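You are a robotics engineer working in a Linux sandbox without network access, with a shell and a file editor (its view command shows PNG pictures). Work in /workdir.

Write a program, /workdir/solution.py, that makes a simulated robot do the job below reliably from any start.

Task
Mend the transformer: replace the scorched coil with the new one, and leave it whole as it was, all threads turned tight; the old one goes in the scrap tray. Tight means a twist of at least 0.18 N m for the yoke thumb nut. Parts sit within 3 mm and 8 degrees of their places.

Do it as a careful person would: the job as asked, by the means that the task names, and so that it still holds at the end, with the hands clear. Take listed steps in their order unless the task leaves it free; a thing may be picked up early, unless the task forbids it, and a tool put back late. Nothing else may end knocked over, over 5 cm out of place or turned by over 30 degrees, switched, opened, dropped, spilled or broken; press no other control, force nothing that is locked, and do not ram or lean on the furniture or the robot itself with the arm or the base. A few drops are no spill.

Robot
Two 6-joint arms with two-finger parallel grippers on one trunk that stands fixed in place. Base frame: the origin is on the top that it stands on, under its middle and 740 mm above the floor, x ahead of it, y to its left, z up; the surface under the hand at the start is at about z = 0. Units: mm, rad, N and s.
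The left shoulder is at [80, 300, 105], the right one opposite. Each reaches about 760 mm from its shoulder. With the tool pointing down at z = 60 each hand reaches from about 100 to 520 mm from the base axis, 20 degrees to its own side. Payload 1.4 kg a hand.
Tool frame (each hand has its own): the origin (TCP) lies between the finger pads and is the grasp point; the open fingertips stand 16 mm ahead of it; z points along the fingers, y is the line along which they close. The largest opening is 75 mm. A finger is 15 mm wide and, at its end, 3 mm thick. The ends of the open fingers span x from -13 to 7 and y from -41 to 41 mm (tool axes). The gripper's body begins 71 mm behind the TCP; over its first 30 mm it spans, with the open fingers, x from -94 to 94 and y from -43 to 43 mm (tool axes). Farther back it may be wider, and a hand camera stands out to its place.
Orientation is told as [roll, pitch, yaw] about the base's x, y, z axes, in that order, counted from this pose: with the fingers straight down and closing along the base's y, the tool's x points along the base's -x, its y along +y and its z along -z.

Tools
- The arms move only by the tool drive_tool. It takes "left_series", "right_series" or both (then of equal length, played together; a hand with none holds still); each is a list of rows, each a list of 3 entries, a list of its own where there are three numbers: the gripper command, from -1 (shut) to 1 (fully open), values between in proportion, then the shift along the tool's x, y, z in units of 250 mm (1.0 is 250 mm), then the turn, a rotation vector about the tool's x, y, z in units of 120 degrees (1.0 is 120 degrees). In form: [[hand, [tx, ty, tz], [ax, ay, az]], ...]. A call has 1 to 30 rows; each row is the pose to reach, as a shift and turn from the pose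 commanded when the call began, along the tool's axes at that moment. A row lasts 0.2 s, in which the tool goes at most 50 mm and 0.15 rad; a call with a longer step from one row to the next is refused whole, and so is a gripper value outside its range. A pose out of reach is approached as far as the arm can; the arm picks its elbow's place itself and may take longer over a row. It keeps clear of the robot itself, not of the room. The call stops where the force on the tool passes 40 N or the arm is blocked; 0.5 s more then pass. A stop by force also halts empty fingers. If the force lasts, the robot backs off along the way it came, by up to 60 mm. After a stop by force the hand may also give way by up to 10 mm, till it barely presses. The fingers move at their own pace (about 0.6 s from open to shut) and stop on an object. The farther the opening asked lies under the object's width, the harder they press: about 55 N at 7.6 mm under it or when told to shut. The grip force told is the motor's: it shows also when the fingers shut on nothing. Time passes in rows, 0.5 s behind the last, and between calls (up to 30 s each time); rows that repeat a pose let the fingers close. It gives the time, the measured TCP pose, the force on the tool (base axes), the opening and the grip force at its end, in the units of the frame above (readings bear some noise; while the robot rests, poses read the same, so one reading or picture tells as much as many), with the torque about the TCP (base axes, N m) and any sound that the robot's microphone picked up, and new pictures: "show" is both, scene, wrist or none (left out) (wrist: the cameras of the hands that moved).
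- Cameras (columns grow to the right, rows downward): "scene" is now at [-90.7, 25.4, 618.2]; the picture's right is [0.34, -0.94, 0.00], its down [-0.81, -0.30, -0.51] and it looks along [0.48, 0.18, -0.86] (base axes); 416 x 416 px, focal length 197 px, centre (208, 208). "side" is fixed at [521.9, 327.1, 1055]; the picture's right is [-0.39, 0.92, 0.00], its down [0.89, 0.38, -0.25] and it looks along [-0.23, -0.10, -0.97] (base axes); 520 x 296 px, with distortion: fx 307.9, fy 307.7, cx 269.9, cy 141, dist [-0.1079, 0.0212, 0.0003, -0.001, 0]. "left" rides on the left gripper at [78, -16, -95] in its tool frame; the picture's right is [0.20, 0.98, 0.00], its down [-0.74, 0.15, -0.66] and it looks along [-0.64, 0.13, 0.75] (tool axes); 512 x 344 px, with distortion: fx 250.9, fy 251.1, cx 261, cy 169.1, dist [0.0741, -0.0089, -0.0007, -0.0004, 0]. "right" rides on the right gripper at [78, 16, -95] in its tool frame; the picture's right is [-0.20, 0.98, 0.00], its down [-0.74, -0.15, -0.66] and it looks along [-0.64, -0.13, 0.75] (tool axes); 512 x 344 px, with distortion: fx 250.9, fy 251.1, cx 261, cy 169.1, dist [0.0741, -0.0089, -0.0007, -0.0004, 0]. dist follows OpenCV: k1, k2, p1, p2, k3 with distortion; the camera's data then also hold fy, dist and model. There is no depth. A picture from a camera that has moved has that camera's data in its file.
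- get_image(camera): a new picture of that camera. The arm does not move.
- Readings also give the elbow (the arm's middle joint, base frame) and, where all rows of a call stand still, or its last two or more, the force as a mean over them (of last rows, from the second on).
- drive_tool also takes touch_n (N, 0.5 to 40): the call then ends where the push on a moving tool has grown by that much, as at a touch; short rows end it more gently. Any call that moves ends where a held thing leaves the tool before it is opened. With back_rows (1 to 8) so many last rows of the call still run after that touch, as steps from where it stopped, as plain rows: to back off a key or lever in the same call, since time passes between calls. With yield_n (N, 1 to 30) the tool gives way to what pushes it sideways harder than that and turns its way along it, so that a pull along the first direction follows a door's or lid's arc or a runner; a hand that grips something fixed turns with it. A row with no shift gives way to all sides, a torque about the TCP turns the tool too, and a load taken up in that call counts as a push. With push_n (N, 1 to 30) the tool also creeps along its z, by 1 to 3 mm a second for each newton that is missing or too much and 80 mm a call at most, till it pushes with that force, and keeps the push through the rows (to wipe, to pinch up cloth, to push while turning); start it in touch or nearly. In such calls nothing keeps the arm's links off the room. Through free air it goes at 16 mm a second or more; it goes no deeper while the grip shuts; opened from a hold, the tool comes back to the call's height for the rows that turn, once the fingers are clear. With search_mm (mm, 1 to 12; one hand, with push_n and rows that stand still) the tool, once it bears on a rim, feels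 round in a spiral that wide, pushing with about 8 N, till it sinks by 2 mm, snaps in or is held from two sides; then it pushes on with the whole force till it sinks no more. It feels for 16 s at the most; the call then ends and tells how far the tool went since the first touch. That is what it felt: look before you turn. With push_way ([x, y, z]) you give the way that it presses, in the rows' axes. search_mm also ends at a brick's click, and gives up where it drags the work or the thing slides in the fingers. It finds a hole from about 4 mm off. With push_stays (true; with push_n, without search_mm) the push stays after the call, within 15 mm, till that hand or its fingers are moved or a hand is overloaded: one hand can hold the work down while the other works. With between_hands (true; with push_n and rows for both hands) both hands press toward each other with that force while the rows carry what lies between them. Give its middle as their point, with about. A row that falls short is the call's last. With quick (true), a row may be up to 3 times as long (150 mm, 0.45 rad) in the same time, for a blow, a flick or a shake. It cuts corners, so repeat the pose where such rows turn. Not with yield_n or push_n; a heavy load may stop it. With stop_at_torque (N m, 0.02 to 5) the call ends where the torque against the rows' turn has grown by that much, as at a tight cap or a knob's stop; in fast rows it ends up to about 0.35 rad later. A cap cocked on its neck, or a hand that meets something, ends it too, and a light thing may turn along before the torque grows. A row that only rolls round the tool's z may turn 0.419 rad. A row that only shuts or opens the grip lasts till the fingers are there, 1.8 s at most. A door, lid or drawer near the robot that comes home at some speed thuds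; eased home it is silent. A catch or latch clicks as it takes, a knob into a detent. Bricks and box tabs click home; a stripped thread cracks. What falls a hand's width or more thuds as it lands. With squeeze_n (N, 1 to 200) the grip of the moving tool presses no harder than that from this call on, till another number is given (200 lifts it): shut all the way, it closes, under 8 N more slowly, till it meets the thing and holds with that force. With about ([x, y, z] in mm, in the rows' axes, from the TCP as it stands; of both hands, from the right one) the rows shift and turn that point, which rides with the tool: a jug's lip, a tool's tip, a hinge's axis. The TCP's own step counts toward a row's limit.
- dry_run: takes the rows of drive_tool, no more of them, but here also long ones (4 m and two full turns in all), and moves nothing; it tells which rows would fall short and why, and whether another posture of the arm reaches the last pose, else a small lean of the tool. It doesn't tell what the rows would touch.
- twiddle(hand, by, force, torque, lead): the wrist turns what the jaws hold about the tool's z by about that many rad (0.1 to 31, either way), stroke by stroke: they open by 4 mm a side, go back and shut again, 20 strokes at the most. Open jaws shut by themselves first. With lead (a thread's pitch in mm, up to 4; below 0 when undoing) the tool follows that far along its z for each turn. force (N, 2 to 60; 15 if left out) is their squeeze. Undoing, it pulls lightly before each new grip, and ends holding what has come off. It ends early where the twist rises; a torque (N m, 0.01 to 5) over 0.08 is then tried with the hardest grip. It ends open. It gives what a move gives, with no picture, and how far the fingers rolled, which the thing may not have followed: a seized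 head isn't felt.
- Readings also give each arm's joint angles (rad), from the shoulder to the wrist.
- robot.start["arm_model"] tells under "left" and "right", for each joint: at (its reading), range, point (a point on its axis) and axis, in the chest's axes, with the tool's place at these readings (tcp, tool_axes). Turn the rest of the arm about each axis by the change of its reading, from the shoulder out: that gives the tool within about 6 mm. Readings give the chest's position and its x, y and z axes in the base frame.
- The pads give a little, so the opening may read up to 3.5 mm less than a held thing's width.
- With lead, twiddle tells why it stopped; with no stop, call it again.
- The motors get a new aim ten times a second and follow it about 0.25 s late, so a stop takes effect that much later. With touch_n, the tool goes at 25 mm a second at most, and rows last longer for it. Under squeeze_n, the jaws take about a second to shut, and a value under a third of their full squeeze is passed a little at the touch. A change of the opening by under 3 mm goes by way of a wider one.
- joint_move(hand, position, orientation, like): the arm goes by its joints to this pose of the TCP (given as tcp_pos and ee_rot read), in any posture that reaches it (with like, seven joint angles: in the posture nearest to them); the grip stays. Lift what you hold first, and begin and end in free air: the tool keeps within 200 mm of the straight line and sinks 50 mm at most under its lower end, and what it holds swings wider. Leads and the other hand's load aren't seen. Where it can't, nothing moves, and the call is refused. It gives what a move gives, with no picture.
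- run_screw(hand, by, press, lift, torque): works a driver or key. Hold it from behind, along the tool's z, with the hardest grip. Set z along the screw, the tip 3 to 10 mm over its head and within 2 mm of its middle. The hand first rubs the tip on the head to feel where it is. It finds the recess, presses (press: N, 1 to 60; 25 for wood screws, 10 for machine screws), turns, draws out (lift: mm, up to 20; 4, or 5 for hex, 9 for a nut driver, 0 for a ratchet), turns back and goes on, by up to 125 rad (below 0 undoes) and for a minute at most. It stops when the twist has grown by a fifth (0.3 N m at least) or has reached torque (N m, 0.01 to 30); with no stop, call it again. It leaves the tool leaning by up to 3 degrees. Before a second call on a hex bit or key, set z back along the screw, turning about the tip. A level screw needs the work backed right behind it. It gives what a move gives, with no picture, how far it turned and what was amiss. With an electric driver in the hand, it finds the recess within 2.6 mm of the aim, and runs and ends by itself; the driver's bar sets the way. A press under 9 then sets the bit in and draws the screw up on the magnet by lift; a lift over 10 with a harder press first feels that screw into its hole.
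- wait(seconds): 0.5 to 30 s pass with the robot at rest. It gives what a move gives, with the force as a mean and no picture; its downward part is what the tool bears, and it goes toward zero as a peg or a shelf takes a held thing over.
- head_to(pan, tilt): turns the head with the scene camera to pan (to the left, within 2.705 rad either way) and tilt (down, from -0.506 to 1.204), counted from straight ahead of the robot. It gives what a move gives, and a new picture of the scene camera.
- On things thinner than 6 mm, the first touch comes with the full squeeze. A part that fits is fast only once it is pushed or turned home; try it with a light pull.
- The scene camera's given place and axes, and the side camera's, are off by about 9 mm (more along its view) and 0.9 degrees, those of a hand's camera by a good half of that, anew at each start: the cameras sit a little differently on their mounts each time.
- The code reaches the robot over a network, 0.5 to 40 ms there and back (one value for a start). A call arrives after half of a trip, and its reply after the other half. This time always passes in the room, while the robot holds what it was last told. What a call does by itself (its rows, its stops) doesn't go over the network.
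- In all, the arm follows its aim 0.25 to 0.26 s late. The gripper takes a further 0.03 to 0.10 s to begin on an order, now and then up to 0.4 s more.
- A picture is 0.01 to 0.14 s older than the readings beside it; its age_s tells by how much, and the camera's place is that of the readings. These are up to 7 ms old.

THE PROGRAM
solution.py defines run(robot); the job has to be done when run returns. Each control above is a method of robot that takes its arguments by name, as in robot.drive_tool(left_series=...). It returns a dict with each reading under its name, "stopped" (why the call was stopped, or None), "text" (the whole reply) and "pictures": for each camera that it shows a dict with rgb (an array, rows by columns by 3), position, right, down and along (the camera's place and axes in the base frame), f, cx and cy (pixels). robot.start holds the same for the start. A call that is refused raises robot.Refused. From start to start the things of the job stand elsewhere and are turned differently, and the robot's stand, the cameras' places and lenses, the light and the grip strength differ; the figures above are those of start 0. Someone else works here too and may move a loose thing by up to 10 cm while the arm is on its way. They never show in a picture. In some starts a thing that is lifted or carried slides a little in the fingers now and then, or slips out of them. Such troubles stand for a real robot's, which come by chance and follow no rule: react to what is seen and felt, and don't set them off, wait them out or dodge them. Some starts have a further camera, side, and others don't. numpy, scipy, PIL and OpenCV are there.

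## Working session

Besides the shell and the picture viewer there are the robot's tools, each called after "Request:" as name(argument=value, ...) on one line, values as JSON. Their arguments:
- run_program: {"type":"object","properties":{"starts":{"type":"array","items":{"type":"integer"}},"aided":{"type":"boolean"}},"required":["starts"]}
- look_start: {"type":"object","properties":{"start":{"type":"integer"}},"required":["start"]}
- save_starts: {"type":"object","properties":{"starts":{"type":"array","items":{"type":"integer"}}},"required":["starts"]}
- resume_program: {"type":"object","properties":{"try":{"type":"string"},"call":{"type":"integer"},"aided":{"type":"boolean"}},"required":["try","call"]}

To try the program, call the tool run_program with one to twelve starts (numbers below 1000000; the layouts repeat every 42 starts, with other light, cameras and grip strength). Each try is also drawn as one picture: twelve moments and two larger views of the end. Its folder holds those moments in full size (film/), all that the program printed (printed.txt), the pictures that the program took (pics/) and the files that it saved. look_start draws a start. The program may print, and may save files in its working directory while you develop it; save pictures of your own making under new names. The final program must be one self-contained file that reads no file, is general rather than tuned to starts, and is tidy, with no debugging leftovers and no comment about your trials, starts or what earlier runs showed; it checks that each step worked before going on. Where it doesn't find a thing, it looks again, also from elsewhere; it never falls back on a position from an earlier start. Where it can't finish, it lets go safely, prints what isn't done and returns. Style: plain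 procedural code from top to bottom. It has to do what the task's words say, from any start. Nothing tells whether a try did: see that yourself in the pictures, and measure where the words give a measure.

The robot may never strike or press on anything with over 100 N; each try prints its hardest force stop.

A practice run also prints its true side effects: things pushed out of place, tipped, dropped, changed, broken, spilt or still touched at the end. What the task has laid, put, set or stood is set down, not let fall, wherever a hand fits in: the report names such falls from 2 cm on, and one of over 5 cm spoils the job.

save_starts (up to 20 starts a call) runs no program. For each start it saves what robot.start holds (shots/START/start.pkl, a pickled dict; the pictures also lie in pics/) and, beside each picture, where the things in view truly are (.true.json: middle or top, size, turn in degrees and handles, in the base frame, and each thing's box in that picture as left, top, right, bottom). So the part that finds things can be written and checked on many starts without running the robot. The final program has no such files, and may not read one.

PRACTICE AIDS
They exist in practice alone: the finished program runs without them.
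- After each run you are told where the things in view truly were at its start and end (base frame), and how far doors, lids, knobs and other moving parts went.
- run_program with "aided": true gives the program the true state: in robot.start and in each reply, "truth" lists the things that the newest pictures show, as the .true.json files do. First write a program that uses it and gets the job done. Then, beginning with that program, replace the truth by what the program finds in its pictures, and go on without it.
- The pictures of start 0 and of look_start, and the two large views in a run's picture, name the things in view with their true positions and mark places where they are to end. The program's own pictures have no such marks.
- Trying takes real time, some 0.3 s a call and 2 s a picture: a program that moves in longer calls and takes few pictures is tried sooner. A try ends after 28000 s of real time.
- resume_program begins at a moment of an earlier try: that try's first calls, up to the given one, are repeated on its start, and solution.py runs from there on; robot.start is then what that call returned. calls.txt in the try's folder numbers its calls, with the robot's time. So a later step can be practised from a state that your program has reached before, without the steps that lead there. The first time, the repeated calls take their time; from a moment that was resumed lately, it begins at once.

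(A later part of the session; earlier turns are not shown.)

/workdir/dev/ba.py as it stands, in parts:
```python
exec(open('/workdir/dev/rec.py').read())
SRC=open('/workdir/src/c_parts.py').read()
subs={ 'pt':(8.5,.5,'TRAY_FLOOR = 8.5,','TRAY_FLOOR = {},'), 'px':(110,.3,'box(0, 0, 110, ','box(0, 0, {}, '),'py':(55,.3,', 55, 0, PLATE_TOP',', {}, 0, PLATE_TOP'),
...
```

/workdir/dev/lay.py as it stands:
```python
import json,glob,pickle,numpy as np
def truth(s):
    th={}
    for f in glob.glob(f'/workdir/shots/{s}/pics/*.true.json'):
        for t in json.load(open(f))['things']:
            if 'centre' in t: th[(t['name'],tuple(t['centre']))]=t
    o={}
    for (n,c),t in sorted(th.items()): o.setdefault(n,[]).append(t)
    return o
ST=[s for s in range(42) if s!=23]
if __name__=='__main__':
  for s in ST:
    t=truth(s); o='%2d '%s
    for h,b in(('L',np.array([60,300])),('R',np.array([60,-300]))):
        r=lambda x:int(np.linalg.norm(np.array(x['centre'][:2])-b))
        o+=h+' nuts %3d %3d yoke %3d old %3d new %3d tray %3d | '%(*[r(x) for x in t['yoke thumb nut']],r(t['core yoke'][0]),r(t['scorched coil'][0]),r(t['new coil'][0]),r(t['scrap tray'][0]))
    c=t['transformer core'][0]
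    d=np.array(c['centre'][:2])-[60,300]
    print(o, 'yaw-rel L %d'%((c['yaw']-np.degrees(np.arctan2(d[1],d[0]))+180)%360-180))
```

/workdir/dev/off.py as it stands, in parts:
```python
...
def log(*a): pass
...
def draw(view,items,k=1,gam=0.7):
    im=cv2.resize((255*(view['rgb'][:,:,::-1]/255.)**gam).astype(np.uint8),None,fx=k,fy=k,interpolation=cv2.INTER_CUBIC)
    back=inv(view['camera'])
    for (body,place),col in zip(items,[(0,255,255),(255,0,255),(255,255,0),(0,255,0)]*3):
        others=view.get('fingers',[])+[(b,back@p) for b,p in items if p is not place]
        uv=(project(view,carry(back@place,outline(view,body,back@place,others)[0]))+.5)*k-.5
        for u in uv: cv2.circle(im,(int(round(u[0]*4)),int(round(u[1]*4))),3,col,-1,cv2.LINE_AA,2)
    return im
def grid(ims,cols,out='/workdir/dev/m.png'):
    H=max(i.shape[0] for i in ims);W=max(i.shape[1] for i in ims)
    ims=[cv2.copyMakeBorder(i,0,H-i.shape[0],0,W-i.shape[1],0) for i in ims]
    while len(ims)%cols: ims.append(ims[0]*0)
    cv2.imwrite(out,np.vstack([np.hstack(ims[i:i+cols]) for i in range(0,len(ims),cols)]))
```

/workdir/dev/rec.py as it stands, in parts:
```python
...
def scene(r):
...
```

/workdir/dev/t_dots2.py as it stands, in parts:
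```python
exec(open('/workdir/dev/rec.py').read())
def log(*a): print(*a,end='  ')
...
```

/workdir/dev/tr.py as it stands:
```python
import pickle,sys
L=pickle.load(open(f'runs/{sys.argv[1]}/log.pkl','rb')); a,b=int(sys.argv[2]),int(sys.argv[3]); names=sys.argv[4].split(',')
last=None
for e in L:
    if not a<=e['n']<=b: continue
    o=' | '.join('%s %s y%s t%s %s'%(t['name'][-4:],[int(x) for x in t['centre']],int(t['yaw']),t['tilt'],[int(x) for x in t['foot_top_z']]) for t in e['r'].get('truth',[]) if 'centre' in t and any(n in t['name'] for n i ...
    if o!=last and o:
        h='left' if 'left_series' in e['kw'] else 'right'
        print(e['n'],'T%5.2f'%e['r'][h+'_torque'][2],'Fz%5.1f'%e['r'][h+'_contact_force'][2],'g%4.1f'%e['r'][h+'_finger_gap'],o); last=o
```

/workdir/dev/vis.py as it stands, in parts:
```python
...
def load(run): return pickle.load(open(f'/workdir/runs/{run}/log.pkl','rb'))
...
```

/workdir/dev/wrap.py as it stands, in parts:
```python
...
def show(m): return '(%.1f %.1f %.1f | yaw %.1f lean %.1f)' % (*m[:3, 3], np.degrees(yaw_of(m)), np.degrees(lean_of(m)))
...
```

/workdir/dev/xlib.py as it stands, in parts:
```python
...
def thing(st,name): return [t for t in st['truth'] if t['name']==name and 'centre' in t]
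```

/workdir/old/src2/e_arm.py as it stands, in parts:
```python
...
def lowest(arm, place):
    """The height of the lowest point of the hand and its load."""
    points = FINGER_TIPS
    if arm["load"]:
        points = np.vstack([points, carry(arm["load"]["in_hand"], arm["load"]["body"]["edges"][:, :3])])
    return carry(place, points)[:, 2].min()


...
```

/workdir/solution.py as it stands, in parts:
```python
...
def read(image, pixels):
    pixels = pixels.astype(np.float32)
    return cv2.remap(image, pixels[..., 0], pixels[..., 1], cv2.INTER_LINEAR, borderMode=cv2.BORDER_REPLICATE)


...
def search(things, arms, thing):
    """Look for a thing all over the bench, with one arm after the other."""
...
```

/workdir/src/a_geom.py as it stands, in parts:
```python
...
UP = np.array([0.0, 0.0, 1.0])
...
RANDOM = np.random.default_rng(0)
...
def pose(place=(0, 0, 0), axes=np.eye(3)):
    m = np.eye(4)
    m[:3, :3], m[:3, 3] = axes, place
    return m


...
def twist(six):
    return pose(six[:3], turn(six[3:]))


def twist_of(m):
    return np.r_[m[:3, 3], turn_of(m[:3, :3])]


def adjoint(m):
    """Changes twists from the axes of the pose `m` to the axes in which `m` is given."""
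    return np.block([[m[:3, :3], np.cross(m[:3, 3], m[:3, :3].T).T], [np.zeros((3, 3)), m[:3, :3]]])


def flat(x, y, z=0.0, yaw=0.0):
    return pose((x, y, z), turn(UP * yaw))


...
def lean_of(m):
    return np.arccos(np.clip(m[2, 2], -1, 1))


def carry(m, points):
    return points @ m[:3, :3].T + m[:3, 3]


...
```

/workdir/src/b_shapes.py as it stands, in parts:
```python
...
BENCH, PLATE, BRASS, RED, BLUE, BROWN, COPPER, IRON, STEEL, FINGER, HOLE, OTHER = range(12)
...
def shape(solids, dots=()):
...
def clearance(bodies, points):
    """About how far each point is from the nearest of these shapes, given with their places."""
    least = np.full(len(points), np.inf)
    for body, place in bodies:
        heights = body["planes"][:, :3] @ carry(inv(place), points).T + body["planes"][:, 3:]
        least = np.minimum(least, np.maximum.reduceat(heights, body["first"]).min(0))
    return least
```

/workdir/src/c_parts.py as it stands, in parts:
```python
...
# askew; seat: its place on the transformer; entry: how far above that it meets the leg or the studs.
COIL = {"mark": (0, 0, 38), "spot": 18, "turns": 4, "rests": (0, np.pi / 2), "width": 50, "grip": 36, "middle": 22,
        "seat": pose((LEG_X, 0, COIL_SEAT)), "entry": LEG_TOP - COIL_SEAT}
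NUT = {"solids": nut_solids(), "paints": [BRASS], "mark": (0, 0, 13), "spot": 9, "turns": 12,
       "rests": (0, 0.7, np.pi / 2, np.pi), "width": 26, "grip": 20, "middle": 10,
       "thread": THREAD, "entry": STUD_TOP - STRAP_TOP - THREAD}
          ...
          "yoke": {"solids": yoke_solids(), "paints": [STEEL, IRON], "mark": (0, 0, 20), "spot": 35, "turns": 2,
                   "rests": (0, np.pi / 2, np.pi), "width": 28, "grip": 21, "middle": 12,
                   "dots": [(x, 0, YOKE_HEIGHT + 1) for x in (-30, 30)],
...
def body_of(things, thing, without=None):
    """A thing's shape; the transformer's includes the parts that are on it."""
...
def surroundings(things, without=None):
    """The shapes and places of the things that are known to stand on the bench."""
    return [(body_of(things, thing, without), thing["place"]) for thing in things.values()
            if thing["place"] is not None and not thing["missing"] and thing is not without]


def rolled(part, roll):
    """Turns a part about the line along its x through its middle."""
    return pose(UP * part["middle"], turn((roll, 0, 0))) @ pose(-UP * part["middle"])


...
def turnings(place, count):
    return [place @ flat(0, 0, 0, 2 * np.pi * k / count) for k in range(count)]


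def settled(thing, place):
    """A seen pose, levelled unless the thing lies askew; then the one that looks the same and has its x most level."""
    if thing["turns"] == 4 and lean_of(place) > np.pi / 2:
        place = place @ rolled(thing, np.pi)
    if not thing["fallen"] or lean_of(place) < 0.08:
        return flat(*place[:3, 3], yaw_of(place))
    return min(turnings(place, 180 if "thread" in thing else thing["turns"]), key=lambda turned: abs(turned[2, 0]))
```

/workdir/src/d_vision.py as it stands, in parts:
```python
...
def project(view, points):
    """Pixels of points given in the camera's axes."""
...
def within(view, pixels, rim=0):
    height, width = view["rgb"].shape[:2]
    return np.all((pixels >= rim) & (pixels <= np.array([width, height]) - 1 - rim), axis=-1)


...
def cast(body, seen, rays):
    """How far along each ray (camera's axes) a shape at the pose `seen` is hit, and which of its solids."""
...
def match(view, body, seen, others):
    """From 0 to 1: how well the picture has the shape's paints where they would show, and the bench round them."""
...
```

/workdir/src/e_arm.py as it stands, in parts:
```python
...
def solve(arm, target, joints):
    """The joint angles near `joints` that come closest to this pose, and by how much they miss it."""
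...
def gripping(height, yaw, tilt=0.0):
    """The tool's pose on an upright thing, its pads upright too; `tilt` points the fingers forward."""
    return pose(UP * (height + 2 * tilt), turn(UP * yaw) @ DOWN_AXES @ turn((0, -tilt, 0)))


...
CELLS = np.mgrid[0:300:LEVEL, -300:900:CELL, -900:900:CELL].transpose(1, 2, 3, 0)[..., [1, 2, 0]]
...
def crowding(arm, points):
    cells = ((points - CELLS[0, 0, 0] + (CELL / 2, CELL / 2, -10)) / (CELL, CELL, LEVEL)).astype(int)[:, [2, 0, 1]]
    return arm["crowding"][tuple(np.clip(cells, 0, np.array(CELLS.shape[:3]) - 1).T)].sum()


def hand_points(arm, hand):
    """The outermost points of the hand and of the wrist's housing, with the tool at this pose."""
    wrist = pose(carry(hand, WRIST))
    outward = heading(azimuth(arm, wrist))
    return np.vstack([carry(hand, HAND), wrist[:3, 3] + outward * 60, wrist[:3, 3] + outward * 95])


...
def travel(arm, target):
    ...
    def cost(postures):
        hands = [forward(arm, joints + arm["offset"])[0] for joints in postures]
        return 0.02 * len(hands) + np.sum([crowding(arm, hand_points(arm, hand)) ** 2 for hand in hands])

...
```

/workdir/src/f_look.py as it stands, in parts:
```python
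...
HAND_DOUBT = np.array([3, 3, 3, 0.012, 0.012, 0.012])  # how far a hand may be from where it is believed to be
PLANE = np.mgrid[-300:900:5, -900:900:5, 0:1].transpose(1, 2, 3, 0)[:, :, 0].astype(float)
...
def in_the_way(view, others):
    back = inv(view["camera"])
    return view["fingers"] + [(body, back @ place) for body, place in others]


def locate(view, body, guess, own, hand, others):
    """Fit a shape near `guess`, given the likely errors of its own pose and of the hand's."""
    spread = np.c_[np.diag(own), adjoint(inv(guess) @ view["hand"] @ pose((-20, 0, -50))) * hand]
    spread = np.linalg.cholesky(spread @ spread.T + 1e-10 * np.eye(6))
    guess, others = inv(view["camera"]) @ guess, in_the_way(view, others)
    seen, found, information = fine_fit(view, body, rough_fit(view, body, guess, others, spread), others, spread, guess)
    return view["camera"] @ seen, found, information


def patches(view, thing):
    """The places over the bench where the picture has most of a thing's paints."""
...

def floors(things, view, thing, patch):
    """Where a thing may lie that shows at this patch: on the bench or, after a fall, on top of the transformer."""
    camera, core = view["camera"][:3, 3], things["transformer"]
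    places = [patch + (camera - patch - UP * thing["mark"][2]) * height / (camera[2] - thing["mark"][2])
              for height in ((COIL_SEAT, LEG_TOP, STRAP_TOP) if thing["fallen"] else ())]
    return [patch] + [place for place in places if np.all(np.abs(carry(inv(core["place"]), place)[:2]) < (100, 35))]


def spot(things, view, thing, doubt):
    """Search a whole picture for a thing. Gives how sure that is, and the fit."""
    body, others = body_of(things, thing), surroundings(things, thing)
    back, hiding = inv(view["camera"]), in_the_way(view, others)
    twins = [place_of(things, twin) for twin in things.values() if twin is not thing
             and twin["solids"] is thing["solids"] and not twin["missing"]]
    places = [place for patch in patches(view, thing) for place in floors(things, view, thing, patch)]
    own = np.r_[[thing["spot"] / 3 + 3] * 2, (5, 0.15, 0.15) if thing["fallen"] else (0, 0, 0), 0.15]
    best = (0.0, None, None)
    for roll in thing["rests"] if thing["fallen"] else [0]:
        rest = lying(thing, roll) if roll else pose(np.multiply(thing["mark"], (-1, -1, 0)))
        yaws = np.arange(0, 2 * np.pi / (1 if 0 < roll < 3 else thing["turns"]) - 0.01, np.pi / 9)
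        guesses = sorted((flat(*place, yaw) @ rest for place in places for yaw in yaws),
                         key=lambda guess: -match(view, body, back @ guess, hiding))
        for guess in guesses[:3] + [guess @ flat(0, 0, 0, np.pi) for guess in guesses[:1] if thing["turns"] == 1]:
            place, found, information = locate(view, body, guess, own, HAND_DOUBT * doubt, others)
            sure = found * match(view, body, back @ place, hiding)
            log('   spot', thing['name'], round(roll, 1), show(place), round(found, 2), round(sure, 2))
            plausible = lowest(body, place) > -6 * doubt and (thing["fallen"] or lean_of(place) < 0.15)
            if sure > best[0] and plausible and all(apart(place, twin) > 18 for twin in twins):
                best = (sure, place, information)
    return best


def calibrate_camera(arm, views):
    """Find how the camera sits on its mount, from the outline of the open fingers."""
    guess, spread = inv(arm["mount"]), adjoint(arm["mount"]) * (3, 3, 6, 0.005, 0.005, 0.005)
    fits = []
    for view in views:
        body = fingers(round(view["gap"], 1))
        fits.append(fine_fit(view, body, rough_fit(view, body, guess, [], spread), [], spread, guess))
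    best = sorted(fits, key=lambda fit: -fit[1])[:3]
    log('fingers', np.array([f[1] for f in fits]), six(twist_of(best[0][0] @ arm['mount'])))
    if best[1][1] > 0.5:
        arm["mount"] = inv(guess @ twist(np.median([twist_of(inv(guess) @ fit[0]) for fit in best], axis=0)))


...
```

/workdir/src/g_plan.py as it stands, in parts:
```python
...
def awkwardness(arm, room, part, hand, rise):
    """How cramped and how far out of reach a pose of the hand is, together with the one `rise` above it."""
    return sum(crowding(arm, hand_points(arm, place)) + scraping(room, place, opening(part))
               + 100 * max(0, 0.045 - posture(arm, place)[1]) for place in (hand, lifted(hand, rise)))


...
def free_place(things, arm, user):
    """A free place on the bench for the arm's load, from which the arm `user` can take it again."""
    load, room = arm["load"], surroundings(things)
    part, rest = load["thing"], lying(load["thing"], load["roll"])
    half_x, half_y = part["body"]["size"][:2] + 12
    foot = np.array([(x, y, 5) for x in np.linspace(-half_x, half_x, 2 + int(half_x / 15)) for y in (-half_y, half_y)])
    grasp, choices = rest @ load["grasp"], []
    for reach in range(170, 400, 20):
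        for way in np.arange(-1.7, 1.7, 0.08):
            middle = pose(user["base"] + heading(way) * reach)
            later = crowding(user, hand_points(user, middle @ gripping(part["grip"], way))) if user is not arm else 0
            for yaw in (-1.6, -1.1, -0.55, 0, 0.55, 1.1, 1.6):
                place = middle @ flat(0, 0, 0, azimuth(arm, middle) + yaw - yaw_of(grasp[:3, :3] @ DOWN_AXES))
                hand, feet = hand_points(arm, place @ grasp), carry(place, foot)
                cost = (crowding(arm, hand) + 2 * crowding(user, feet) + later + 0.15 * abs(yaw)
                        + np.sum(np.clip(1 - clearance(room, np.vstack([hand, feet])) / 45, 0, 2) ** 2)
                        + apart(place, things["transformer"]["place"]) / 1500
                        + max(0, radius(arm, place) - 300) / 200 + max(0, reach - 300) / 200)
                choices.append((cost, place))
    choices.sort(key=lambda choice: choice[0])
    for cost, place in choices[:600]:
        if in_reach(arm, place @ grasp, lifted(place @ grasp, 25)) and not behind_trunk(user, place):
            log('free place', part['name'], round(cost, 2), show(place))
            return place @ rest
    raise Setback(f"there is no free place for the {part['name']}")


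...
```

```bash
cd /workdir && cat dev/grid.py; cat dev/off.py; cat dev/rec.py; cat dev/replay.py; python3 - <<'E'
import cv2,numpy as np,pickle
L=pickle.load(open('runs/025_start41/log.pkl','rb'))
tiles=[]
for e in L:
    if e['n'] in (226,228,230,232,247,249,251,253,269,271,273,275,291,293,299,301,315,317):
        p=e['r']['pictures']['left']; rgb=p['rgb']
        ts=[t for t in e['r']['truth'] if t['name']=='yoke thumb nut' and 'centre' in t]
        t=min(ts,key=lambda t:t['centre'][1])
        d=np.array(t['centre'])-p['position']; x,y,z=[d@np.array(p[k]) for k in ('right','down','along')]
        u,v=int(p['cx']+p['f']*x/z),int(p['cy']+p['f']*y/z)
        im=cv2.copyMakeBorder(rgb,80,80,80,80,cv2.BORDER_CONSTANT)
        u=min(max(u,0),511);v=min(max(v,0),343)
        c=cv2.resize(im[v+80-50:v+80+50,u+80-50:u+80+50,::-1],(200,200),interpolation=cv2.INTER_CUBIC)
        cv2.putText(c,'%d t%d'%(e['n'],t['tilt']),(2,14),0,.5,(0,255,255)); tiles.append(c)
while len(tiles)%6: tiles.append(tiles[0]*0)
cv2.imwrite('/tmp/a.png',np.vstack([np.hstack(tiles[i:i+6]) for i in range(0,len(tiles),6)]))
E
```

```text
import sys,cv2,numpy as np,os
# usage: grid.py out cols scale files...
out,cols,k=sys.argv[1],int(sys.argv[2]),float(sys.argv[3])
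ims=[]
for f in sys.argv[4:]:
    im=cv2.imread(f); im=cv2.resize(im,None,fx=k,fy=k,interpolation=cv2.INTER_CUBIC if k>1 else cv2.INTER_AREA)
    cv2.putText(im,os.path.basename(f)[:-4],(4,16),0,0.5,(0,255,255),1); ims.append(im)
H=max(i.shape[0] for i in ims);W=max(i.shape[1] for i in ims)
ims=[cv2.copyMakeBorder(i,0,H-i.shape[0],0,W-i.shape[1],0) for i in ims]
while len(ims)%cols: ims.append(ims[0]*0)
cv2.imwrite(out,np.vstack([np.hstack(ims[i:i+cols]) for i in range(0,len(ims),cols)]))
import pickle,sys,time,glob,os,types
sys.path.insert(0,'/workdir/dev')
for f in sorted(glob.glob('/workdir/src/[a-h]_*.py')): exec(compile(open(f).read(),f,'exec'))
np.set_printoptions(precision=2,suppress=True,linewidth=200)
import lay
ST=lay.ST
def start_of(s): return pickle.load(open(f'/workdir/shots/{s}/start.pkl','rb'))
def arms_of(st):
    r=types.SimpleNamespace(start=st); return [make_arm(r,n) for n in('left','right')]
def tp(t): return flat(*t['centre'][:2],t['foot_top_z'][0],np.radians(t['yaw']))
def show(m): return '(%.1f %.1f %.1f | yaw %.1f lean %.1f)' % (*m[:3, 3], np.degrees(yaw_of(m)), np.degrees(lean_of(m)))
def six(v): return '[%.1f %.1f %.1f | %.1f %.1f %.1f]' % (*v[:3], *np.degrees(v[3:]))
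def log(*a): pass
def overlay(*a): pass
def draw(view,items,k=1,gam=0.7):
    im=cv2.resize((255*(view['rgb'][:,:,::-1]/255.)**gam).astype(np.uint8),None,fx=k,fy=k,interpolation=cv2.INTER_CUBIC)
    back=inv(view['camera'])
    for (body,place),col in zip(items,[(0,255,255),(255,0,255),(255,255,0),(0,255,0)]*3):
        others=view.get('fingers',[])+[(b,back@p) for b,p in items if p is not place]
        uv=(project(view,carry(back@place,outline(view,body,back@place,others)[0]))+.5)*k-.5
        for u in uv: cv2.circle(im,(int(round(u[0]*4)),int(round(u[1]*4))),3,col,-1,cv2.LINE_AA,2)
    return im
def grid(ims,cols,out='/workdir/dev/m.png'):
    H=max(i.shape[0] for i in ims);W=max(i.shape[1] for i in ims)
    ims=[cv2.copyMakeBorder(i,0,H-i.shape[0],0,W-i.shape[1],0) for i in ims]
    while len(ims)%cols: ims.append(ims[0]*0)
    cv2.imwrite(out,np.vstack([np.hstack(ims[i:i+cols]) for i in range(0,len(ims),cols)]))
exec(open('/workdir/dev/off.py').read())
def load_rec(run): return pickle.load(open(f'/tmp/rp_{run}.pkl','rb'))
def scene(r):
    v=dict(r['view']); w=make_view(dict(rgb=v['rgb'],position=(0,0,0),right=(1,0,0),down=(0,1,0),along=(0,0,1),f=1,cx=0,cy=0)); v['paint'],v['rgb']=w['paint'],w['rgb']
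    v['fingers']=[(fingers(round(v['gap']),1.5),inv(r['mount']))]
    th=make_things(); r['name']='transformer' if r['rises'].get(r['name']) is not None else r['name']
    for n in th:
        th[n]['place']=r['places'][n]
        th[n]['rise']=r['rises'][n]; th[n]['play']=r['plays'][n]
    held=[(th[r['load'][0]]['body'],v['hand']@r['load'][1])] if r['load'] else []
    return v,th,held
"""replay RUN: feeds the logged replies to that run's program; records every watch -> /tmp/rp_RUN.pkl"""
import sys,pickle,os,time,types
run=sys.argv[1]; L=pickle.load(open(f'/workdir/runs/{run}/log.pkl','rb'))
s=int(run.split('start')[1]); st=pickle.load(open(f'/workdir/shots/{s}/start.pkl','rb'))
os.makedirs('/tmp/rp',exist_ok=True); os.chdir('/tmp/rp')
G={'__name__':'sol'}; exec(compile(open(f'/workdir/runs/{run}/solution.py').read(),'sol','exec'),G)
class End(BaseException): pass
class R:
    start=st; Refused=KeyError; i=0
    def __getattr__(s,name):
        def call(**kw):
            if R.i>=len(L): raise End
            R.i+=1; return L[R.i-1]['r']
        return call
REC=[]; G['overlay']=lambda *a,**k:None; G['save']=lambda *a:None
w0=G['watch']
def watch(things,arm,thing,doubt=1.0):
    t=time.process_time(); v=w0(things,arm,thing,doubt); ld=arm['load']
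    REC.append(dict(n=L[R.i-1]['n'],view={k:(x.astype('uint8') if k=='rgb' else x) for k,x in v.items() if k not in('paint','fingers')},mount=arm['mount'],name=thing['name'],
        rises={n:t_.get('rise') for n,t_ in things.items()},places={n:t_['place'] for n,t_ in things.items()},plays={n:t_['play'] for n,t_ in things.items()},load=ld and (ld['thing']['name'],ld['in_hand'],ld['seized']),truth=L[R.i-1]['r'].get('truth'),cpu=time.process_time()-t))
    return v
G['watch']=watch
t=time.process_time()
try: G['main'](G['Spy'](R()))
except End: pass
print('cpu',time.process_time()-t,'watch cpu',sum(r['cpu'] for r in REC),len(REC))
pickle.dump(REC,open(f'/tmp/rp_{run}.pkl','wb'))
```

View /tmp/a.png

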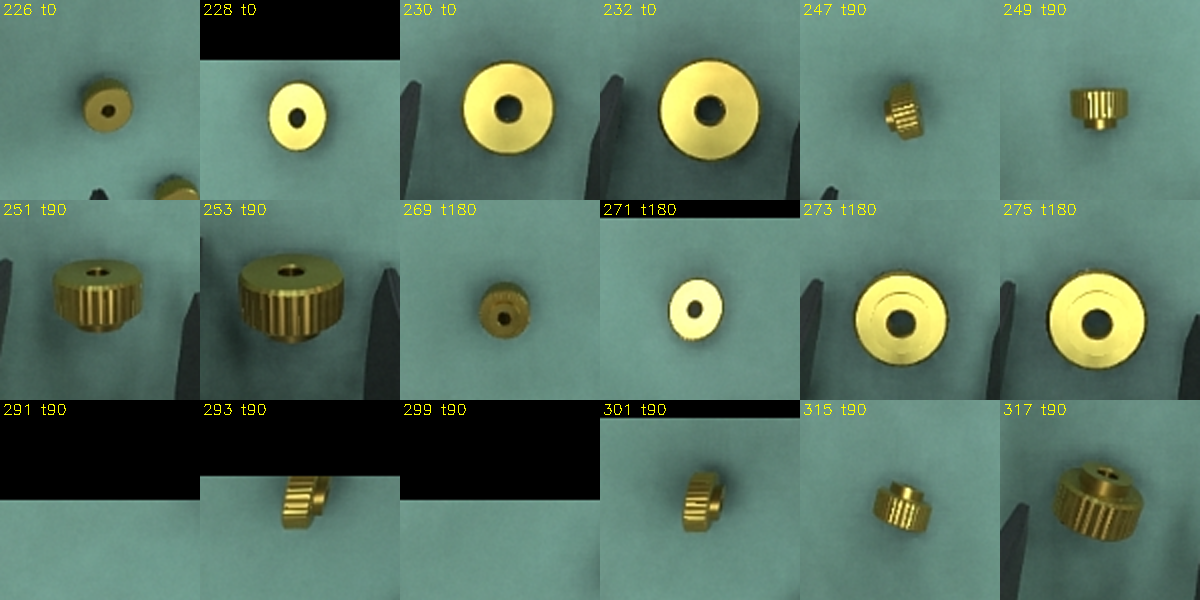

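```bash
cd /workdir
cat > dev/replay2.py <<'E'
"""replay2 RUN: feeds the logged replies to that run's program; records every look -> /tmp/lk_RUN.pkl"""
import sys,pickle,os,time,types
run=sys.argv[1]; L=pickle.load(open(f'/workdir/runs/{run}/log.pkl','rb'))
s=int(run.split('start')[1]); st=pickle.load(open(f'/workdir/shots/{s}/start.pkl','rb'))
os.makedirs('/tmp/rp'+run,exist_ok=True); os.chdir('/tmp/rp'+run)
G={'__name__':'sol'}; exec(compile(open(f'/workdir/runs/{run}/solution.py').read(),'sol','exec'),G)
class End(BaseException): pass
class R:
    start=st; Refused=KeyError; i=0
    def __getattr__(s,name):
        def call(**kw):
            if R.i>=len(L): raise End
            R.i+=1; return L[R.i-1]['r']
        return call
REC={}; G['overlay']=lambda *a,**k:None; G['save']=lambda *a:None
TH=[None]; m0=G['make_things']
def make_things(): TH[0]=m0(); return TH[0]
G['make_things']=make_things
l0=G['look']
def look(arm):
    v=l0(arm); ld=arm['load']; things=TH[0]
    REC[L[R.i-1]['n']]=dict(n=L[R.i-1]['n'],view={k:(x.astype('uint8') if k=='rgb' else x) for k,x in v.items() if k not in('paint','fingers')},mount=arm['mount'],name='transformer',crowding=arm['crowding'].astype('float16'),
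        rises={n:t_.get('rise') for n,t_ in things.items()},places={n:t_['place'] for n,t_ in things.items()},plays={n:t_['play'] for n,t_ in things.items()},load=ld and (ld['thing']['name'],ld['in_hand'],ld['seized']),truth=L[R.i-1]['r'].get('truth'))
    return v
G['look']=look
try: G['main'](G['Spy'](R()))
except End: pass
print(len(REC),list(REC))
pickle.dump(REC,open(f'/tmp/lk_{run}.pkl','wb'))
E
(python3 dev/replay2.py 025_start41 & python3 dev/replay2.py 025_start14; wait) 2>&1 | cut -c1-600; grep -A40 "slipped out" runs/025_start41/log.txt | grep "spot" | head -40 | tail -24; python3 dev/tr.py 025_start14 50 140 "core yoke,yoke thumb" | cut -c1-250 | grep -v "T 0.0\(9\)" | awk 'NR<6 || NR>38'
```

```text
Setback: the first nut slipped out of the fingers.
Setback: the left arm was stopped: stopped in row 1 (left hand): the held thing left the tool; the commanded pose is now the measured one.
Setback: the yoke slipped out of the fingers.
Setback: the left arm has met something.
Setback: the left arm has met something.
Setback: the left arm has met something.
Setback: the left arm has met something.
Setback: the left arm has met something.
Setback: the left arm has met something.
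Setback: the left arm has met something.
Setback: the left arm has met something.
Not done: put the scorched coil in the tray; put the new coil on; put the yoke back; screw the first nut on; screw the second nut on; tighten the second nut; tighten the first nut.
44 [4, 6, 8, 10, 12, 15, 16, 18, 20, 22, 24, 26, 29, 38, 47, 55, 62, 64, 66, 68, 71, 80, 89, 98, 109, 115, 122, 124, 126, 128, 136, 138, 140, 142, 147, 153, 159, 165, 171, 177, 183, 189, 195, 202]
Setback: the tray isn't where it was.
Setback: the new coil slipped out of the fingers.
Setback: the first nut slipped out of the fingers.
Setback: the first nut isn't where it was.
Setback: the first nut isn't where it was.
Setback: the first nut isn't where it was.
Setback: the first nut isn't where it was.
Setback: the first nut isn't where it was.
Setback: the first nut isn't where it was.
Setback: the first nut isn't where it was.
Not done: screw the first nut on; screw the second nut on; tighten the second nut; tighten the first nut.
95 [4, 6, 8, 10, 12, 15, 16, 18, 20, 22, 24, 26, 29, 38, 47, 55, 64, 66, 68, 70, 73, 82, 91, 99, 107, 109, 111, 113, 118, 125, 127, 129, 131, 137, 140, 142, 149, 151, 153, 155, 163, 165, 167, 169, 174, 176, 178, 180, 182, 186, 188, 190, 192, 197, 199, 201, 203, 205, 212, 214, 216, 218, 226, 228, 230, 232, 237, 247, 249, 251, 253, 258, 269, 271, 273, 275, 280, 291, 293, 295, 299, 301, 303, 307, 309, 313, 315, 317, 322, 324, 328, 330, 332, 337, 339]
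   spot new coil 0 (231.8 104.8 -0.8 | yaw 16.0 lean 0.5) 0.86 0.79
   spot new coil 0 (231.8 104.8 -0.9 | yaw 15.9 lean 0.5) 0.86 0.79
   spot new coil 0 (231.7 104.8 -0.9 | yaw 105.9 lean 0.5) 0.86 0.81
   spot new coil 1.6 (205.4 102.3 36.7 | yaw 106.8 lean 90.7) 0.53 0.42
   spot new coil 1.6 (247.8 114.4 36.0 | yaw -74.7 lean 89.2) 0.55 0.45
   spot new coil 1.6 (233.9 87.7 33.4 | yaw -166.4 lean 89.2) 0.63 0.5
   spot first nut 0 (287.1 440.0 -0.6 | yaw 19.8 lean 1.1) 0.84 0.78
   spot first nut 0 (286.9 440.0 -0.4 | yaw 0.4 lean 1.2) 0.84 0.78
   spot first nut 0 (240.0 373.5 0.8 | yaw 19.4 lean 0.2) 0.93 0.82
   spot first nut 0.7 (289.9 444.3 4.1 | yaw -40.1 lean 41.6) 0.72 0.65
   spot first nut 0.7 (289.8 433.5 3.3 | yaw -139.8 lean 38.4) 0.55 0.48
   spot first nut 0.7 (291.3 435.3 3.7 | yaw -118.8 lean 38.9) 0.52 0.45
   spot first nut 1.6 (282.1 430.5 11.5 | yaw 156.6 lean 92.3) 0.9 0.81
   spot first nut 1.6 (273.2 439.1 13.3 | yaw 82.3 lean 90.7) 0.69 0.62
   spot first nut 1.6 (285.0 430.5 11.3 | yaw 178.5 lean 90.5) 0.66 0.58
   spot first nut 3.1 (239.7 373.3 18.6 | yaw -89.5 lean 170.5) 0.9 0.79
   spot first nut 3.1 (239.9 373.6 17.4 | yaw -104.1 lean 170.3) 0.97 0.85
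   spot first nut 3.1 (286.5 439.7 16.5 | yaw -32.7 lean 179.4) 0.81 0.68
50 T 0.04 Fz  1.7 g41.9 yoke [430, 121, 91] y-136 t0 [79, 103] |  nut [493, 182, 111] y-135 t0 [103, 119] |  nut [367, 59, 117] y-177 t0 [109, 125]
51 T-0.60 Fz -3.5 g24.7 yoke [430, 121, 91] y-136 t0 [79, 103] |  nut [493, 182, 111] y-135 t0 [103, 119] |  nut [367, 59, 117] y-29 t0 [109, 125]
52 T-0.02 Fz -1.8 g24.7 yoke [430, 121, 91] y-136 t0 [79, 103] |  nut [493, 182, 111] y-135 t0 [103, 119] |  nut [370, 67, 126] y-26 t1 [118, 135]
53 T-0.03 Fz -0.1 g24.7 yoke [430, 121, 91] y-136 t0 [79, 103] |  nut [493, 182, 111] y-135 t0 [103, 119] |  nut [369, 67, 133] y-26 t1 [125, 142]
54 T 0.04 Fz  1.6 g24.7 yoke [430, 121, 91] y-136 t0 [79, 103] |  nut [493, 182, 111] y-135 t0 [103, 119] |  nut [347, 368, 147] y-81 t1 [139, 155]
```

```bash
cd /workdir && cp -r src src_v1 && python3 - <<'E'
p='src/f_look.py'; s=open(p).read()
# plain spot: upright things on the bench only
old=s[s.index('def floors('):s.index('def calibrate_camera')]
s=s.replace(old,'''def spot(things, view, thing, doubt):
    """Search a whole picture for a thing that stands upright on the bench. Gives how sure that is, and the fit."""
    body, others = body_of(things, thing), surroundings(things, thing)
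    back, hiding = inv(view["camera"]), in_the_way(view, others)
    own = np.r_[[thing["spot"] / 3 + 3] * 2, 0, 0, 0, 0.15]
    guesses = [flat(*patch, yaw) @ pose(np.multiply(thing["mark"], (-1, -1, 0))) for patch in patches(view, thing)
               for yaw in np.arange(0, 2 * np.pi / thing["turns"] - 0.01, np.pi / 9)]
    guesses.sort(key=lambda guess: -match(view, body, back @ guess, hiding))
    best = (0.0, None, None)
    for guess in guesses[:3] + [guess @ flat(0, 0, 0, np.pi) for guess in guesses[:1] if thing["turns"] == 1]:
        place, found, information = locate(view, body, guess, own, HAND_DOUBT * doubt, others)
        sure = found * match(view, body, back @ place, hiding)
        log('   spot', thing['name'], show(place), round(found, 2), round(sure, 2))
        if sure > best[0] and lowest(body, place) > -6 * doubt and lean_of(place) < 0.15:
            best = (sure, place, information)
    return best


''')
s=s.replace('''def locate(view, body, guess, own, hand, others):
    """Fit a shape near `guess`, given the likely errors of its own pose and of the hand's."""
    spread = np.c_[np.diag(own), adjoint(inv(guess) @ view["hand"] @ pose((-20, 0, -50))) * hand]
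''','''def hand_spread(view, place, hand):
    """How the likely errors of the hand's pose show as twists of a thing at this place."""
    return adjoint(inv(place) @ view["hand"] @ pose((-20, 0, -50))) * hand


def locate(view, body, guess, own, hand, others):
    """Fit a shape near `guess`, given the likely errors of its own pose and of the hand's."""
    spread = np.c_[np.diag(own), hand_spread(view, guess, hand)]
''')
open(p,'w').write(s)
E
cat > dev/fall.py <<'E'


# ---------------------------------------------------------------- finding a part that may lie anyhow

def skin(body, count=240):
    """Points spread over a shape's surface, with their normals and paints."""
    points, paints = [], []
    for axes in Rotation.random(60, RANDOM).as_matrix():
        seen = pose((0, 0, 2000), axes)
        rays = np.c_[RANDOM.uniform(-1, 1, (300, 2)) * norm(body["size"]) / 2000, np.ones(300)]
        depth, hit = cast(body, seen, rays)
        points += list(carry(inv(seen), (rays * depth[:, None])[np.isfinite(depth)]))
        paints += list(body["paints"][hit[np.isfinite(depth)]])
    pick = RANDOM.permutation(len(points))[:count]
    points, alone = np.array(points)[pick], [(body, np.eye(4))]
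    normals = np.array([clearance(alone, points + 0.01 * e) - clearance(alone, points) for e in np.eye(3)]).T
    return points, normals / norm(normals, axis=1)[:, None], np.array(paints)[pick]


def surprises(arm, view, room):
    """On a coarse grid of pixels: how much better each paint explains the picture than the known things do, and
    the depth of those things."""
    height, width = view["rgb"].shape[:2]
    pixels = np.mgrid[0:height:2, 0:width:2].transpose(1, 2, 0)[..., ::-1].astype(float)
    lens = np.array([[view["f"], 0, view["cx"]], [0, view["fy"], view["cy"]], [0, 0, 1]])
    ways = cv2.undistortPoints(pixels.reshape(-1, 1, 2), lens, view["dist"])[:, 0]
    rays = np.c_[ways, np.ones(len(ways))]
    depth = view["camera"][2, 3] / np.maximum(-rays @ view["camera"][2, :3], 0.05)
    paint = np.where(crowding(arm, carry(view["camera"], rays * depth[:, None])) < 0.6, BENCH, OTHER)
    for body, seen in in_the_way(view, room):
        reach, hit = cast(body, seen, rays)
        paint, depth = np.where(reach < depth, body["paints"][hit], paint), np.minimum(reach, depth)
    paint, likely = paint.reshape(pixels.shape[:2]), view["paint"][:, ::2, ::2]
    expected = np.array([cv2.dilate(np.uint8(paint == k), np.ones((5, 5))) for k in range(OTHER + 1)])
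    explained = np.maximum((likely * expected).sum(0), 0.55 * expected[OTHER])
    gains = np.float32(0.7 * likely + 0.3 - 1.3 * explained)
    return np.array([cv2.GaussianBlur(gain, (0, 0), 1) for gain in gains]), depth.reshape(paint.shape)


def gain_at(view, gains, depth, paints, points):
    """The gain of a paint at the pixel of each point, or 0 where it is hidden; and its depth."""
    ahead = carry(inv(view["camera"]), points)
    pixels = project(view, ahead)
    shown = within(view, pixels, 1) & (np.abs(ahead[..., :2]).max(-1) < 1.5 * ahead[..., 2])
    x, y = np.moveaxis(np.rint(pixels / 2 * shown[..., None]).astype(int), -1, 0)
    return gains[paints, y, x] * (shown & (ahead[..., 2] < depth[y, x] + 6)), np.maximum(ahead[..., 2], 20)


def likely_poses(arm, views, part, room):
    """Poses in which a part covers most of what the known things don't explain, the best first."""
    points, normals, paints = skin(part["body"])
    points, sights = points - UP * part["middle"], [(view, *surprises(arm, view, room)) for view in views]

    def merit(middles, spins):
        axes = spins.as_matrix().transpose(0, 2, 1)
        places, total = points @ axes + middles[:, None], 0
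        for view, gains, depth in sights:
            gain, ahead = gain_at(view, gains, depth, paints, places)
            facing = np.maximum(((normals @ axes) * (view["camera"][:3, 3] - places)).sum(-1), 0)
            total = total + (np.where(places[..., 2] < -5, -1, gain) * facing / ahead ** 3).sum(1)
        return total

    cells = np.vstack([PLANE.reshape(-1, 3) + UP * z for z in range(10, 130, 15)])
    votes = sum(gain_at(view, gains[part["paints"]].max(0)[None], depth, 0, cells)[0] for view, gains, depth in sights)
    best = np.argsort(-votes)[:20000]
    best = best[(votes[best] > 0.1) & ((cells[best, 2] < 30) | (clearance(room, cells[best]) < part["spot"] + 10))]
    if not len(best):
        return []
    middles = cells[RANDOM.choice(best, 6000, p=votes[best] ** 4 / np.sum(votes[best] ** 4))]
    spins = Rotation.from_euler("xyz", np.c_[RANDOM.choice(part["rests"], 6000), RANDOM.normal(0, 0.2, 6000),
                                             RANDOM.uniform(0, 2 * np.pi, 6000)])
    best = np.argsort(-merit(middles, spins))[:48]
    middles, spins, swivel = middles[best], spins[best], 1 / np.maximum(part["body"]["size"][[1, 0, 0]], 15)
    for step in np.geomspace(7, 0.7, 24):
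        sizes = step * RANDOM.random((48 * 16, 1)) * (np.arange(48 * 16) >= 48)[:, None]
        middles = np.tile(middles, (16, 1)) + RANDOM.normal(size=(48 * 16, 3)) * sizes
        spins = Rotation.concatenate([spins] * 16) * Rotation.from_rotvec(RANDOM.normal(size=(48 * 16, 3)) * sizes * swivel)
        merits = merit(middles, spins)
        best = merits.reshape(16, 48).argmax(0) * 48 + np.arange(48)
        best = best[np.argsort(-merits[best])]
        middles, spins = middles[best], spins[best]
    DEBUG[:] = [merits[best], sights]
    return [pose(middle, axes) @ pose(-UP * part["middle"]) for middle, axes in zip(middles, spins.as_matrix())]
DEBUG = []


def alike(part, one, other):
    """Whether two poses of a part are about the same, for all that one can see."""
    corners = part["body"]["size"] * np.array([(0, 0, 0), (0, 0, 1), (part["turns"] < 12, 0, 0)])
    return any(norm(carry(turned, corners) - carry(other, corners), axis=1).max() < 5 + part["spot"] / 5
               for turned in turnings(settled(part, one), part["turns"]))


def fit_all(views, part, place, room):
    """Fit a part to several pictures at once. Gives how sure that is, and its pose."""
    body = part["body"]
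    for doubt in (3, 1.5):
        own, weights, pull = np.r_[1, 1, 1, 1 / np.maximum(body["size"][[1, 0, 0]], 15)] * doubt, 0, 0
        for view in views:
            seen, found, information = locate(view, body, place, own, HAND_DOUBT, room)
            spread = hand_spread(view, place, HAND_DOUBT * 0.6)
            weight = found * inv(4 * inv(information + 1e-3 * np.eye(6)) + spread @ spread.T)
            weights, pull = weights + weight, pull + weight @ twist_of(inv(place) @ seen)
        place = place @ twist(np.linalg.solve(weights + np.diag(0.1 / own ** 2), pull))
    fits = [(view, *locate(view, body, place, np.zeros(6), HAND_DOUBT * 0.7, room)) for view in views]
    sure = [found * match(view, body, inv(view["camera"]) @ seen, in_the_way(view, room)) for view, seen, found, _ in fits]
    log('   fit', part['name'], show(place), np.array([f[2] for f in fits]), np.array(sure))
    return np.mean(sure), place


def unravel(things, arm, views, part):
    """The pose of a part that may lie anyhow, and how sure it is."""
    room, guesses = surroundings(things, part), []
    for place in likely_poses(arm, views, part, room):
        if len(guesses) < 4 and not any(alike(part, place, guess) for guess in guesses):
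            guesses.append(settled(part, place))
    fits = [fit_all(views, part, guess, room) for guess in guesses]
    if fits:
        place = settled(part, max(fits, key=lambda fit: fit[0])[1])
        fits += [fit_all(views, part, place @ rolled(part, roll), room) for roll in part["mistakes"]]
    return max(fits, key=lambda fit: fit[0], default=(0.0, None))
E
python3 - <<'E'
import re
p='/workdir/src/c_parts.py'; s=open(p).read()
s=s.replace('''"rests": (0, np.pi / 2), "width": 50''','''"rests": (0, np.pi / 2), "mistakes": (), "width": 50''')
s=s.replace('''"rests": (0, 0.7, np.pi / 2, np.pi), "width": 26''','''"rests": (0, 0.7, np.pi / 2, np.pi), "mistakes": (np.pi,), "width": 26''')
s=s.replace('''"rests": (0, np.pi / 2, np.pi), "width": 28''','''"rests": (0, np.pi / 2, np.pi), "mistakes": (np.pi / 2, np.pi, -np.pi / 2), "width": 28''')
s=s.replace('''    if not thing["fallen"] or lean_of(place) < 0.08:''','''    if lean_of(place) < 0.1:''')
open(p,'w').write(s)
p='/workdir/src/e_arm.py'; s=open(p).read()
s=s.replace('''np.array(CELLS.shape[:3]) - 1).T)].sum()''','''np.array(CELLS.shape[:3]) - 1).T)]''')
s=s.replace('crowding(arm, hand_points(arm, hand)) ** 2','crowding(arm, hand_points(arm, hand)).sum() ** 2')
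open(p,'w').write(s)
p='/workdir/src/g_plan.py'; s=open(p).read()
s=s.replace('crowding(arm, hand_points(arm, place)) +','crowding(arm, hand_points(arm, place)).sum() +')
s=s.replace('later = crowding(user, hand_points(user, middle @ gripping(part["grip"], way))) if user is not arm else 0','later = crowding(user, hand_points(user, middle @ gripping(part["grip"], way))).sum() * (user is not arm)')
s=s.replace('crowding(arm, hand) + 2 * crowding(user, feet) +','crowding(arm, hand).sum() + 2 * crowding(user, feet).sum() +')
open(p,'w').write(s)
E
grep -n "crowding(" src/*.py
cat > dev/tf.py <<'E'
exec(open('/workdir/dev/rec.py').read())
if 'unravel' not in globals(): exec(compile(open('/workdir/dev/fall.py').read(),'fall.py','exec'))
def log(*a): print(*a)
def case(run,ns,name,tn):
    R=pickle.load(open(f'/tmp/lk_{run}.pkl','rb')); views=[]
    for n in ns:
        v,th,_=scene(R[n]); views.append(v)
    th=scene(R[ns[0]])[1]; arm=dict(crowding=R[ns[0]]['crowding'].astype('float32')); part=th[name]
    print(run,ns,[(t['centre'],t['yaw'],t['tilt']) for t in R[ns[0]]['truth'] if t['name']==tn and 'centre' in t])
    t=time.time(); sure,place=unravel(th,arm,views,part); print('  =>',round(sure,2),show(place),'%.1fs'%(time.time()-t),DEBUG[0][:12]*1000)
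    return [draw(v,[(part['body'],place)]) for v in views]+[cv2.resize(np.uint8(np.clip(DEBUG[1][0][1][part['paints']].max(0)*127+128,0,255)),None,fx=2,fy=2)[...,None].repeat(3,2)]
if __name__=='__main__':
    ims=[]
    for ns in ((226,228,230),(247,249,251),(269,271,273),(293,301,315)): ims+=case('025_start41',ns,'first nut','yoke thumb nut')
    ims+=case('025_start14',(136,138,147),'yoke','core yoke')
    grid([cv2.resize(i,None,fx=.75,fy=.75,interpolation=cv2.INTER_AREA) for i in ims],4)
E
python3 dev/tf.py 2>&1 | tail -50
```

```text
src/e_arm.py:219:def crowding(arm, points):
src/e_arm.py:263:        return 0.02 * len(hands) + np.sum([crowding(arm, hand_points(arm, hand)).sum() ** 2 for hand in hands])
src/g_plan.py:20:    return sum(crowding(arm, hand_points(arm, place)).sum() + scraping(room, place, opening(part))
src/g_plan.py:90:            later = crowding(user, hand_points(user, middle @ gripping(part["grip"], way))).sum() * (user is not arm)
src/g_plan.py:94:                cost = (crowding(arm, hand).sum() + 2 * crowding(user, feet).sum() + later + 0.15 * abs(yaw)
025_start41 (226, 228, 230) [([301.0, 434.0, 8.0], -11.0, 0), ([253.0, 368.0, 8.0], 35.0, 0)]
   fit first nut (235.6 378.6 19.2 | yaw -154.1 lean 121.4) [0.79 0.59 0.49] [0.62 0.52 0.43]
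   fit first nut (244.9 377.7 19.3 | yaw 137.8 lean 130.4) [0.68 0.52 0.47] [0.53 0.44 0.41]
   fit first nut (245.0 364.6 17.0 | yaw 37.9 lean 122.5) [0.63 0.64 0.61] [0.52 0.55 0.54]
   fit first nut (230.8 370.1 20.1 | yaw -88.0 lean 122.1) [0.8  0.49 0.49] [0.7  0.41 0.43]
   fit first nut (235.4 378.2 6.6 | yaw -145.9 lean 52.2) [0.72 0.51 0.45] [0.61 0.44 0.4 ]
  => 0.53 (245.0 364.6 17.0 | yaw 37.9 lean 122.5) 7.1s [5.07 5.04 5.03 4.99 4.79 4.75 4.69 4.69 4.68 4.64 4.63 4.62]
025_start41 (247, 249, 251) [([301.0, 434.0, 8.0], -11.0, 0), ([313.0, 338.0, 13.0], -144.0, 90)]
   fit first nut (295.4 352.3 11.4 | yaw 40.3 lean 105.7) [0.63 0.65 0.57] [0.53 0.57 0.49]
   fit first nut (307.5 345.1 15.7 | yaw 75.1 lean 139.8) [0.37 0.45 0.5 ] [0.28 0.35 0.41]
   fit first nut (305.2 337.2 17.7 | yaw -153.5 lean 96.5) [0.9  0.91 0.64] [0.79 0.81 0.53]
   fit first nut (305.3 352.5 11.5 | yaw 153.9 lean 132.4) [0.46 0.37 0.42] [0.35 0.29 0.34]
   fit first nut (295.2 352.7 14.3 | yaw 29.7 lean 97.5) [0.52 0.41 0.49] [0.44 0.34 0.42]
  => 0.71 (305.2 337.2 17.7 | yaw -153.5 lean 96.5) 7.6s [3.91 3.9  3.74 3.73 3.72 3.71 3.7  3.7  3.7  3.66 3.64 3.63]
025_start41 (269, 271, 273) [([301.0, 434.0, 8.0], -11.0, 0), ([292.0, 334.0, 8.0], 141.0, 180)]
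   fit first nut (270.6 335.5 -0.8 | yaw 100.0 lean 46.1) [0.57 0.53 0.59] [0.45 0.38 0.52]
   fit first nut (273.7 343.6 1.4 | yaw 32.5 lean 52.4) [0.62 0.74 0.68] [0.52 0.55 0.61]
   fit first nut (281.2 332.1 -0.5 | yaw 33.8 lean 40.1) [0.84 0.57 0.54] [0.73 0.43 0.49]
   fit first nut (282.6 343.4 -0.8 | yaw -34.4 lean 49.6) [0.8  0.66 0.69] [0.71 0.5  0.62]
   fit first nut (273.1 331.3 9.1 | yaw -42.7 lean 128.3) [0.82 0.66 0.68] [0.73 0.49 0.6 ]
  => 0.61 (282.6 343.4 -0.8 | yaw -34.4 lean 49.6) 7.3s [5.47 5.45 5.45 5.44 5.44 5.44 5.43 5.43 5.43 5.43 5.42 5.42]
025_start41 (293, 301, 315) [([301.0, 434.0, 8.0], -11.0, 0), ([289.0, 338.0, 13.0], 34.0, 90)]
   fit first nut (282.7 342.7 10.7 | yaw 1.0 lean 172.0) [0.42 0.52 0.52] [0.35 0.41 0.43]
   fit first nut (287.3 340.4 13.1 | yaw -96.4 lean 147.5) [0.58 0.47 0.49] [0.47 0.36 0.41]
   fit first nut (276.7 341.4 13.1 | yaw 80.1 lean 152.7) [0.45 0.5  0.49] [0.37 0.4  0.4 ]
   fit first nut (271.3 347.9 13.6 | yaw 45.8 lean 114.5) [0.46 0.57 0.54] [0.38 0.46 0.45]
   fit first nut (286.1 335.9 2.9 | yaw 47.2 lean 74.6) [0.53 0.55 0.56] [0.47 0.45 0.48]
  => 0.47 (286.1 335.9 2.9 | yaw 47.2 lean 74.6) 7.7s [2.49 2.48 2.48 2.48 2.47 2.46 2.46 2.46 2.45 2.45 2.45 2.44]
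025_start14 (136, 138, 147) [([273.0, 159.0, 47.0], -108.0, 12)]
   fit yoke (286.0 154.1 35.0 | yaw -105.7 lean 24.4) [0.62 0.28 0.34] [0.46 0.   0.19]
   fit yoke (285.4 153.7 36.3 | yaw -106.2 lean 24.7) [0.58 0.52 0.3 ] [0.43 0.   0.16]
   fit yoke (287.9 156.1 31.7 | yaw -104.0 lean 23.4) [0.59 0.17 0.37] [0.46 0.   0.19]
   fit yoke (288.3 156.6 30.8 | yaw -103.8 lean 23.2) [0.59 0.17 0.36] [0.44 0.   0.19]
   fit yoke (266.5 157.7 44.1 | yaw 75.8 lean 59.7) [0.72 0.25 0.71] [0.16 0.   0.18]
   fit yoke (277.4 159.8 53.6 | yaw 74.9 lean 151.8) [0.44 0.27 0.33] [0.08 0.   0.07]
   fit yoke (293.1 153.6 49.0 | yaw 77.8 lean 120.2) [0.74 0.23 0.57] [0.13 0.   0.16]
  => 0.22 (287.9 156.1 31.7 | yaw -104.0 lean 23.4) 13.4s [3.18 3.14 3.13 3.1  3.1  3.06 3.05 3.03 3.02 3.02 3.02 3.  ]
```

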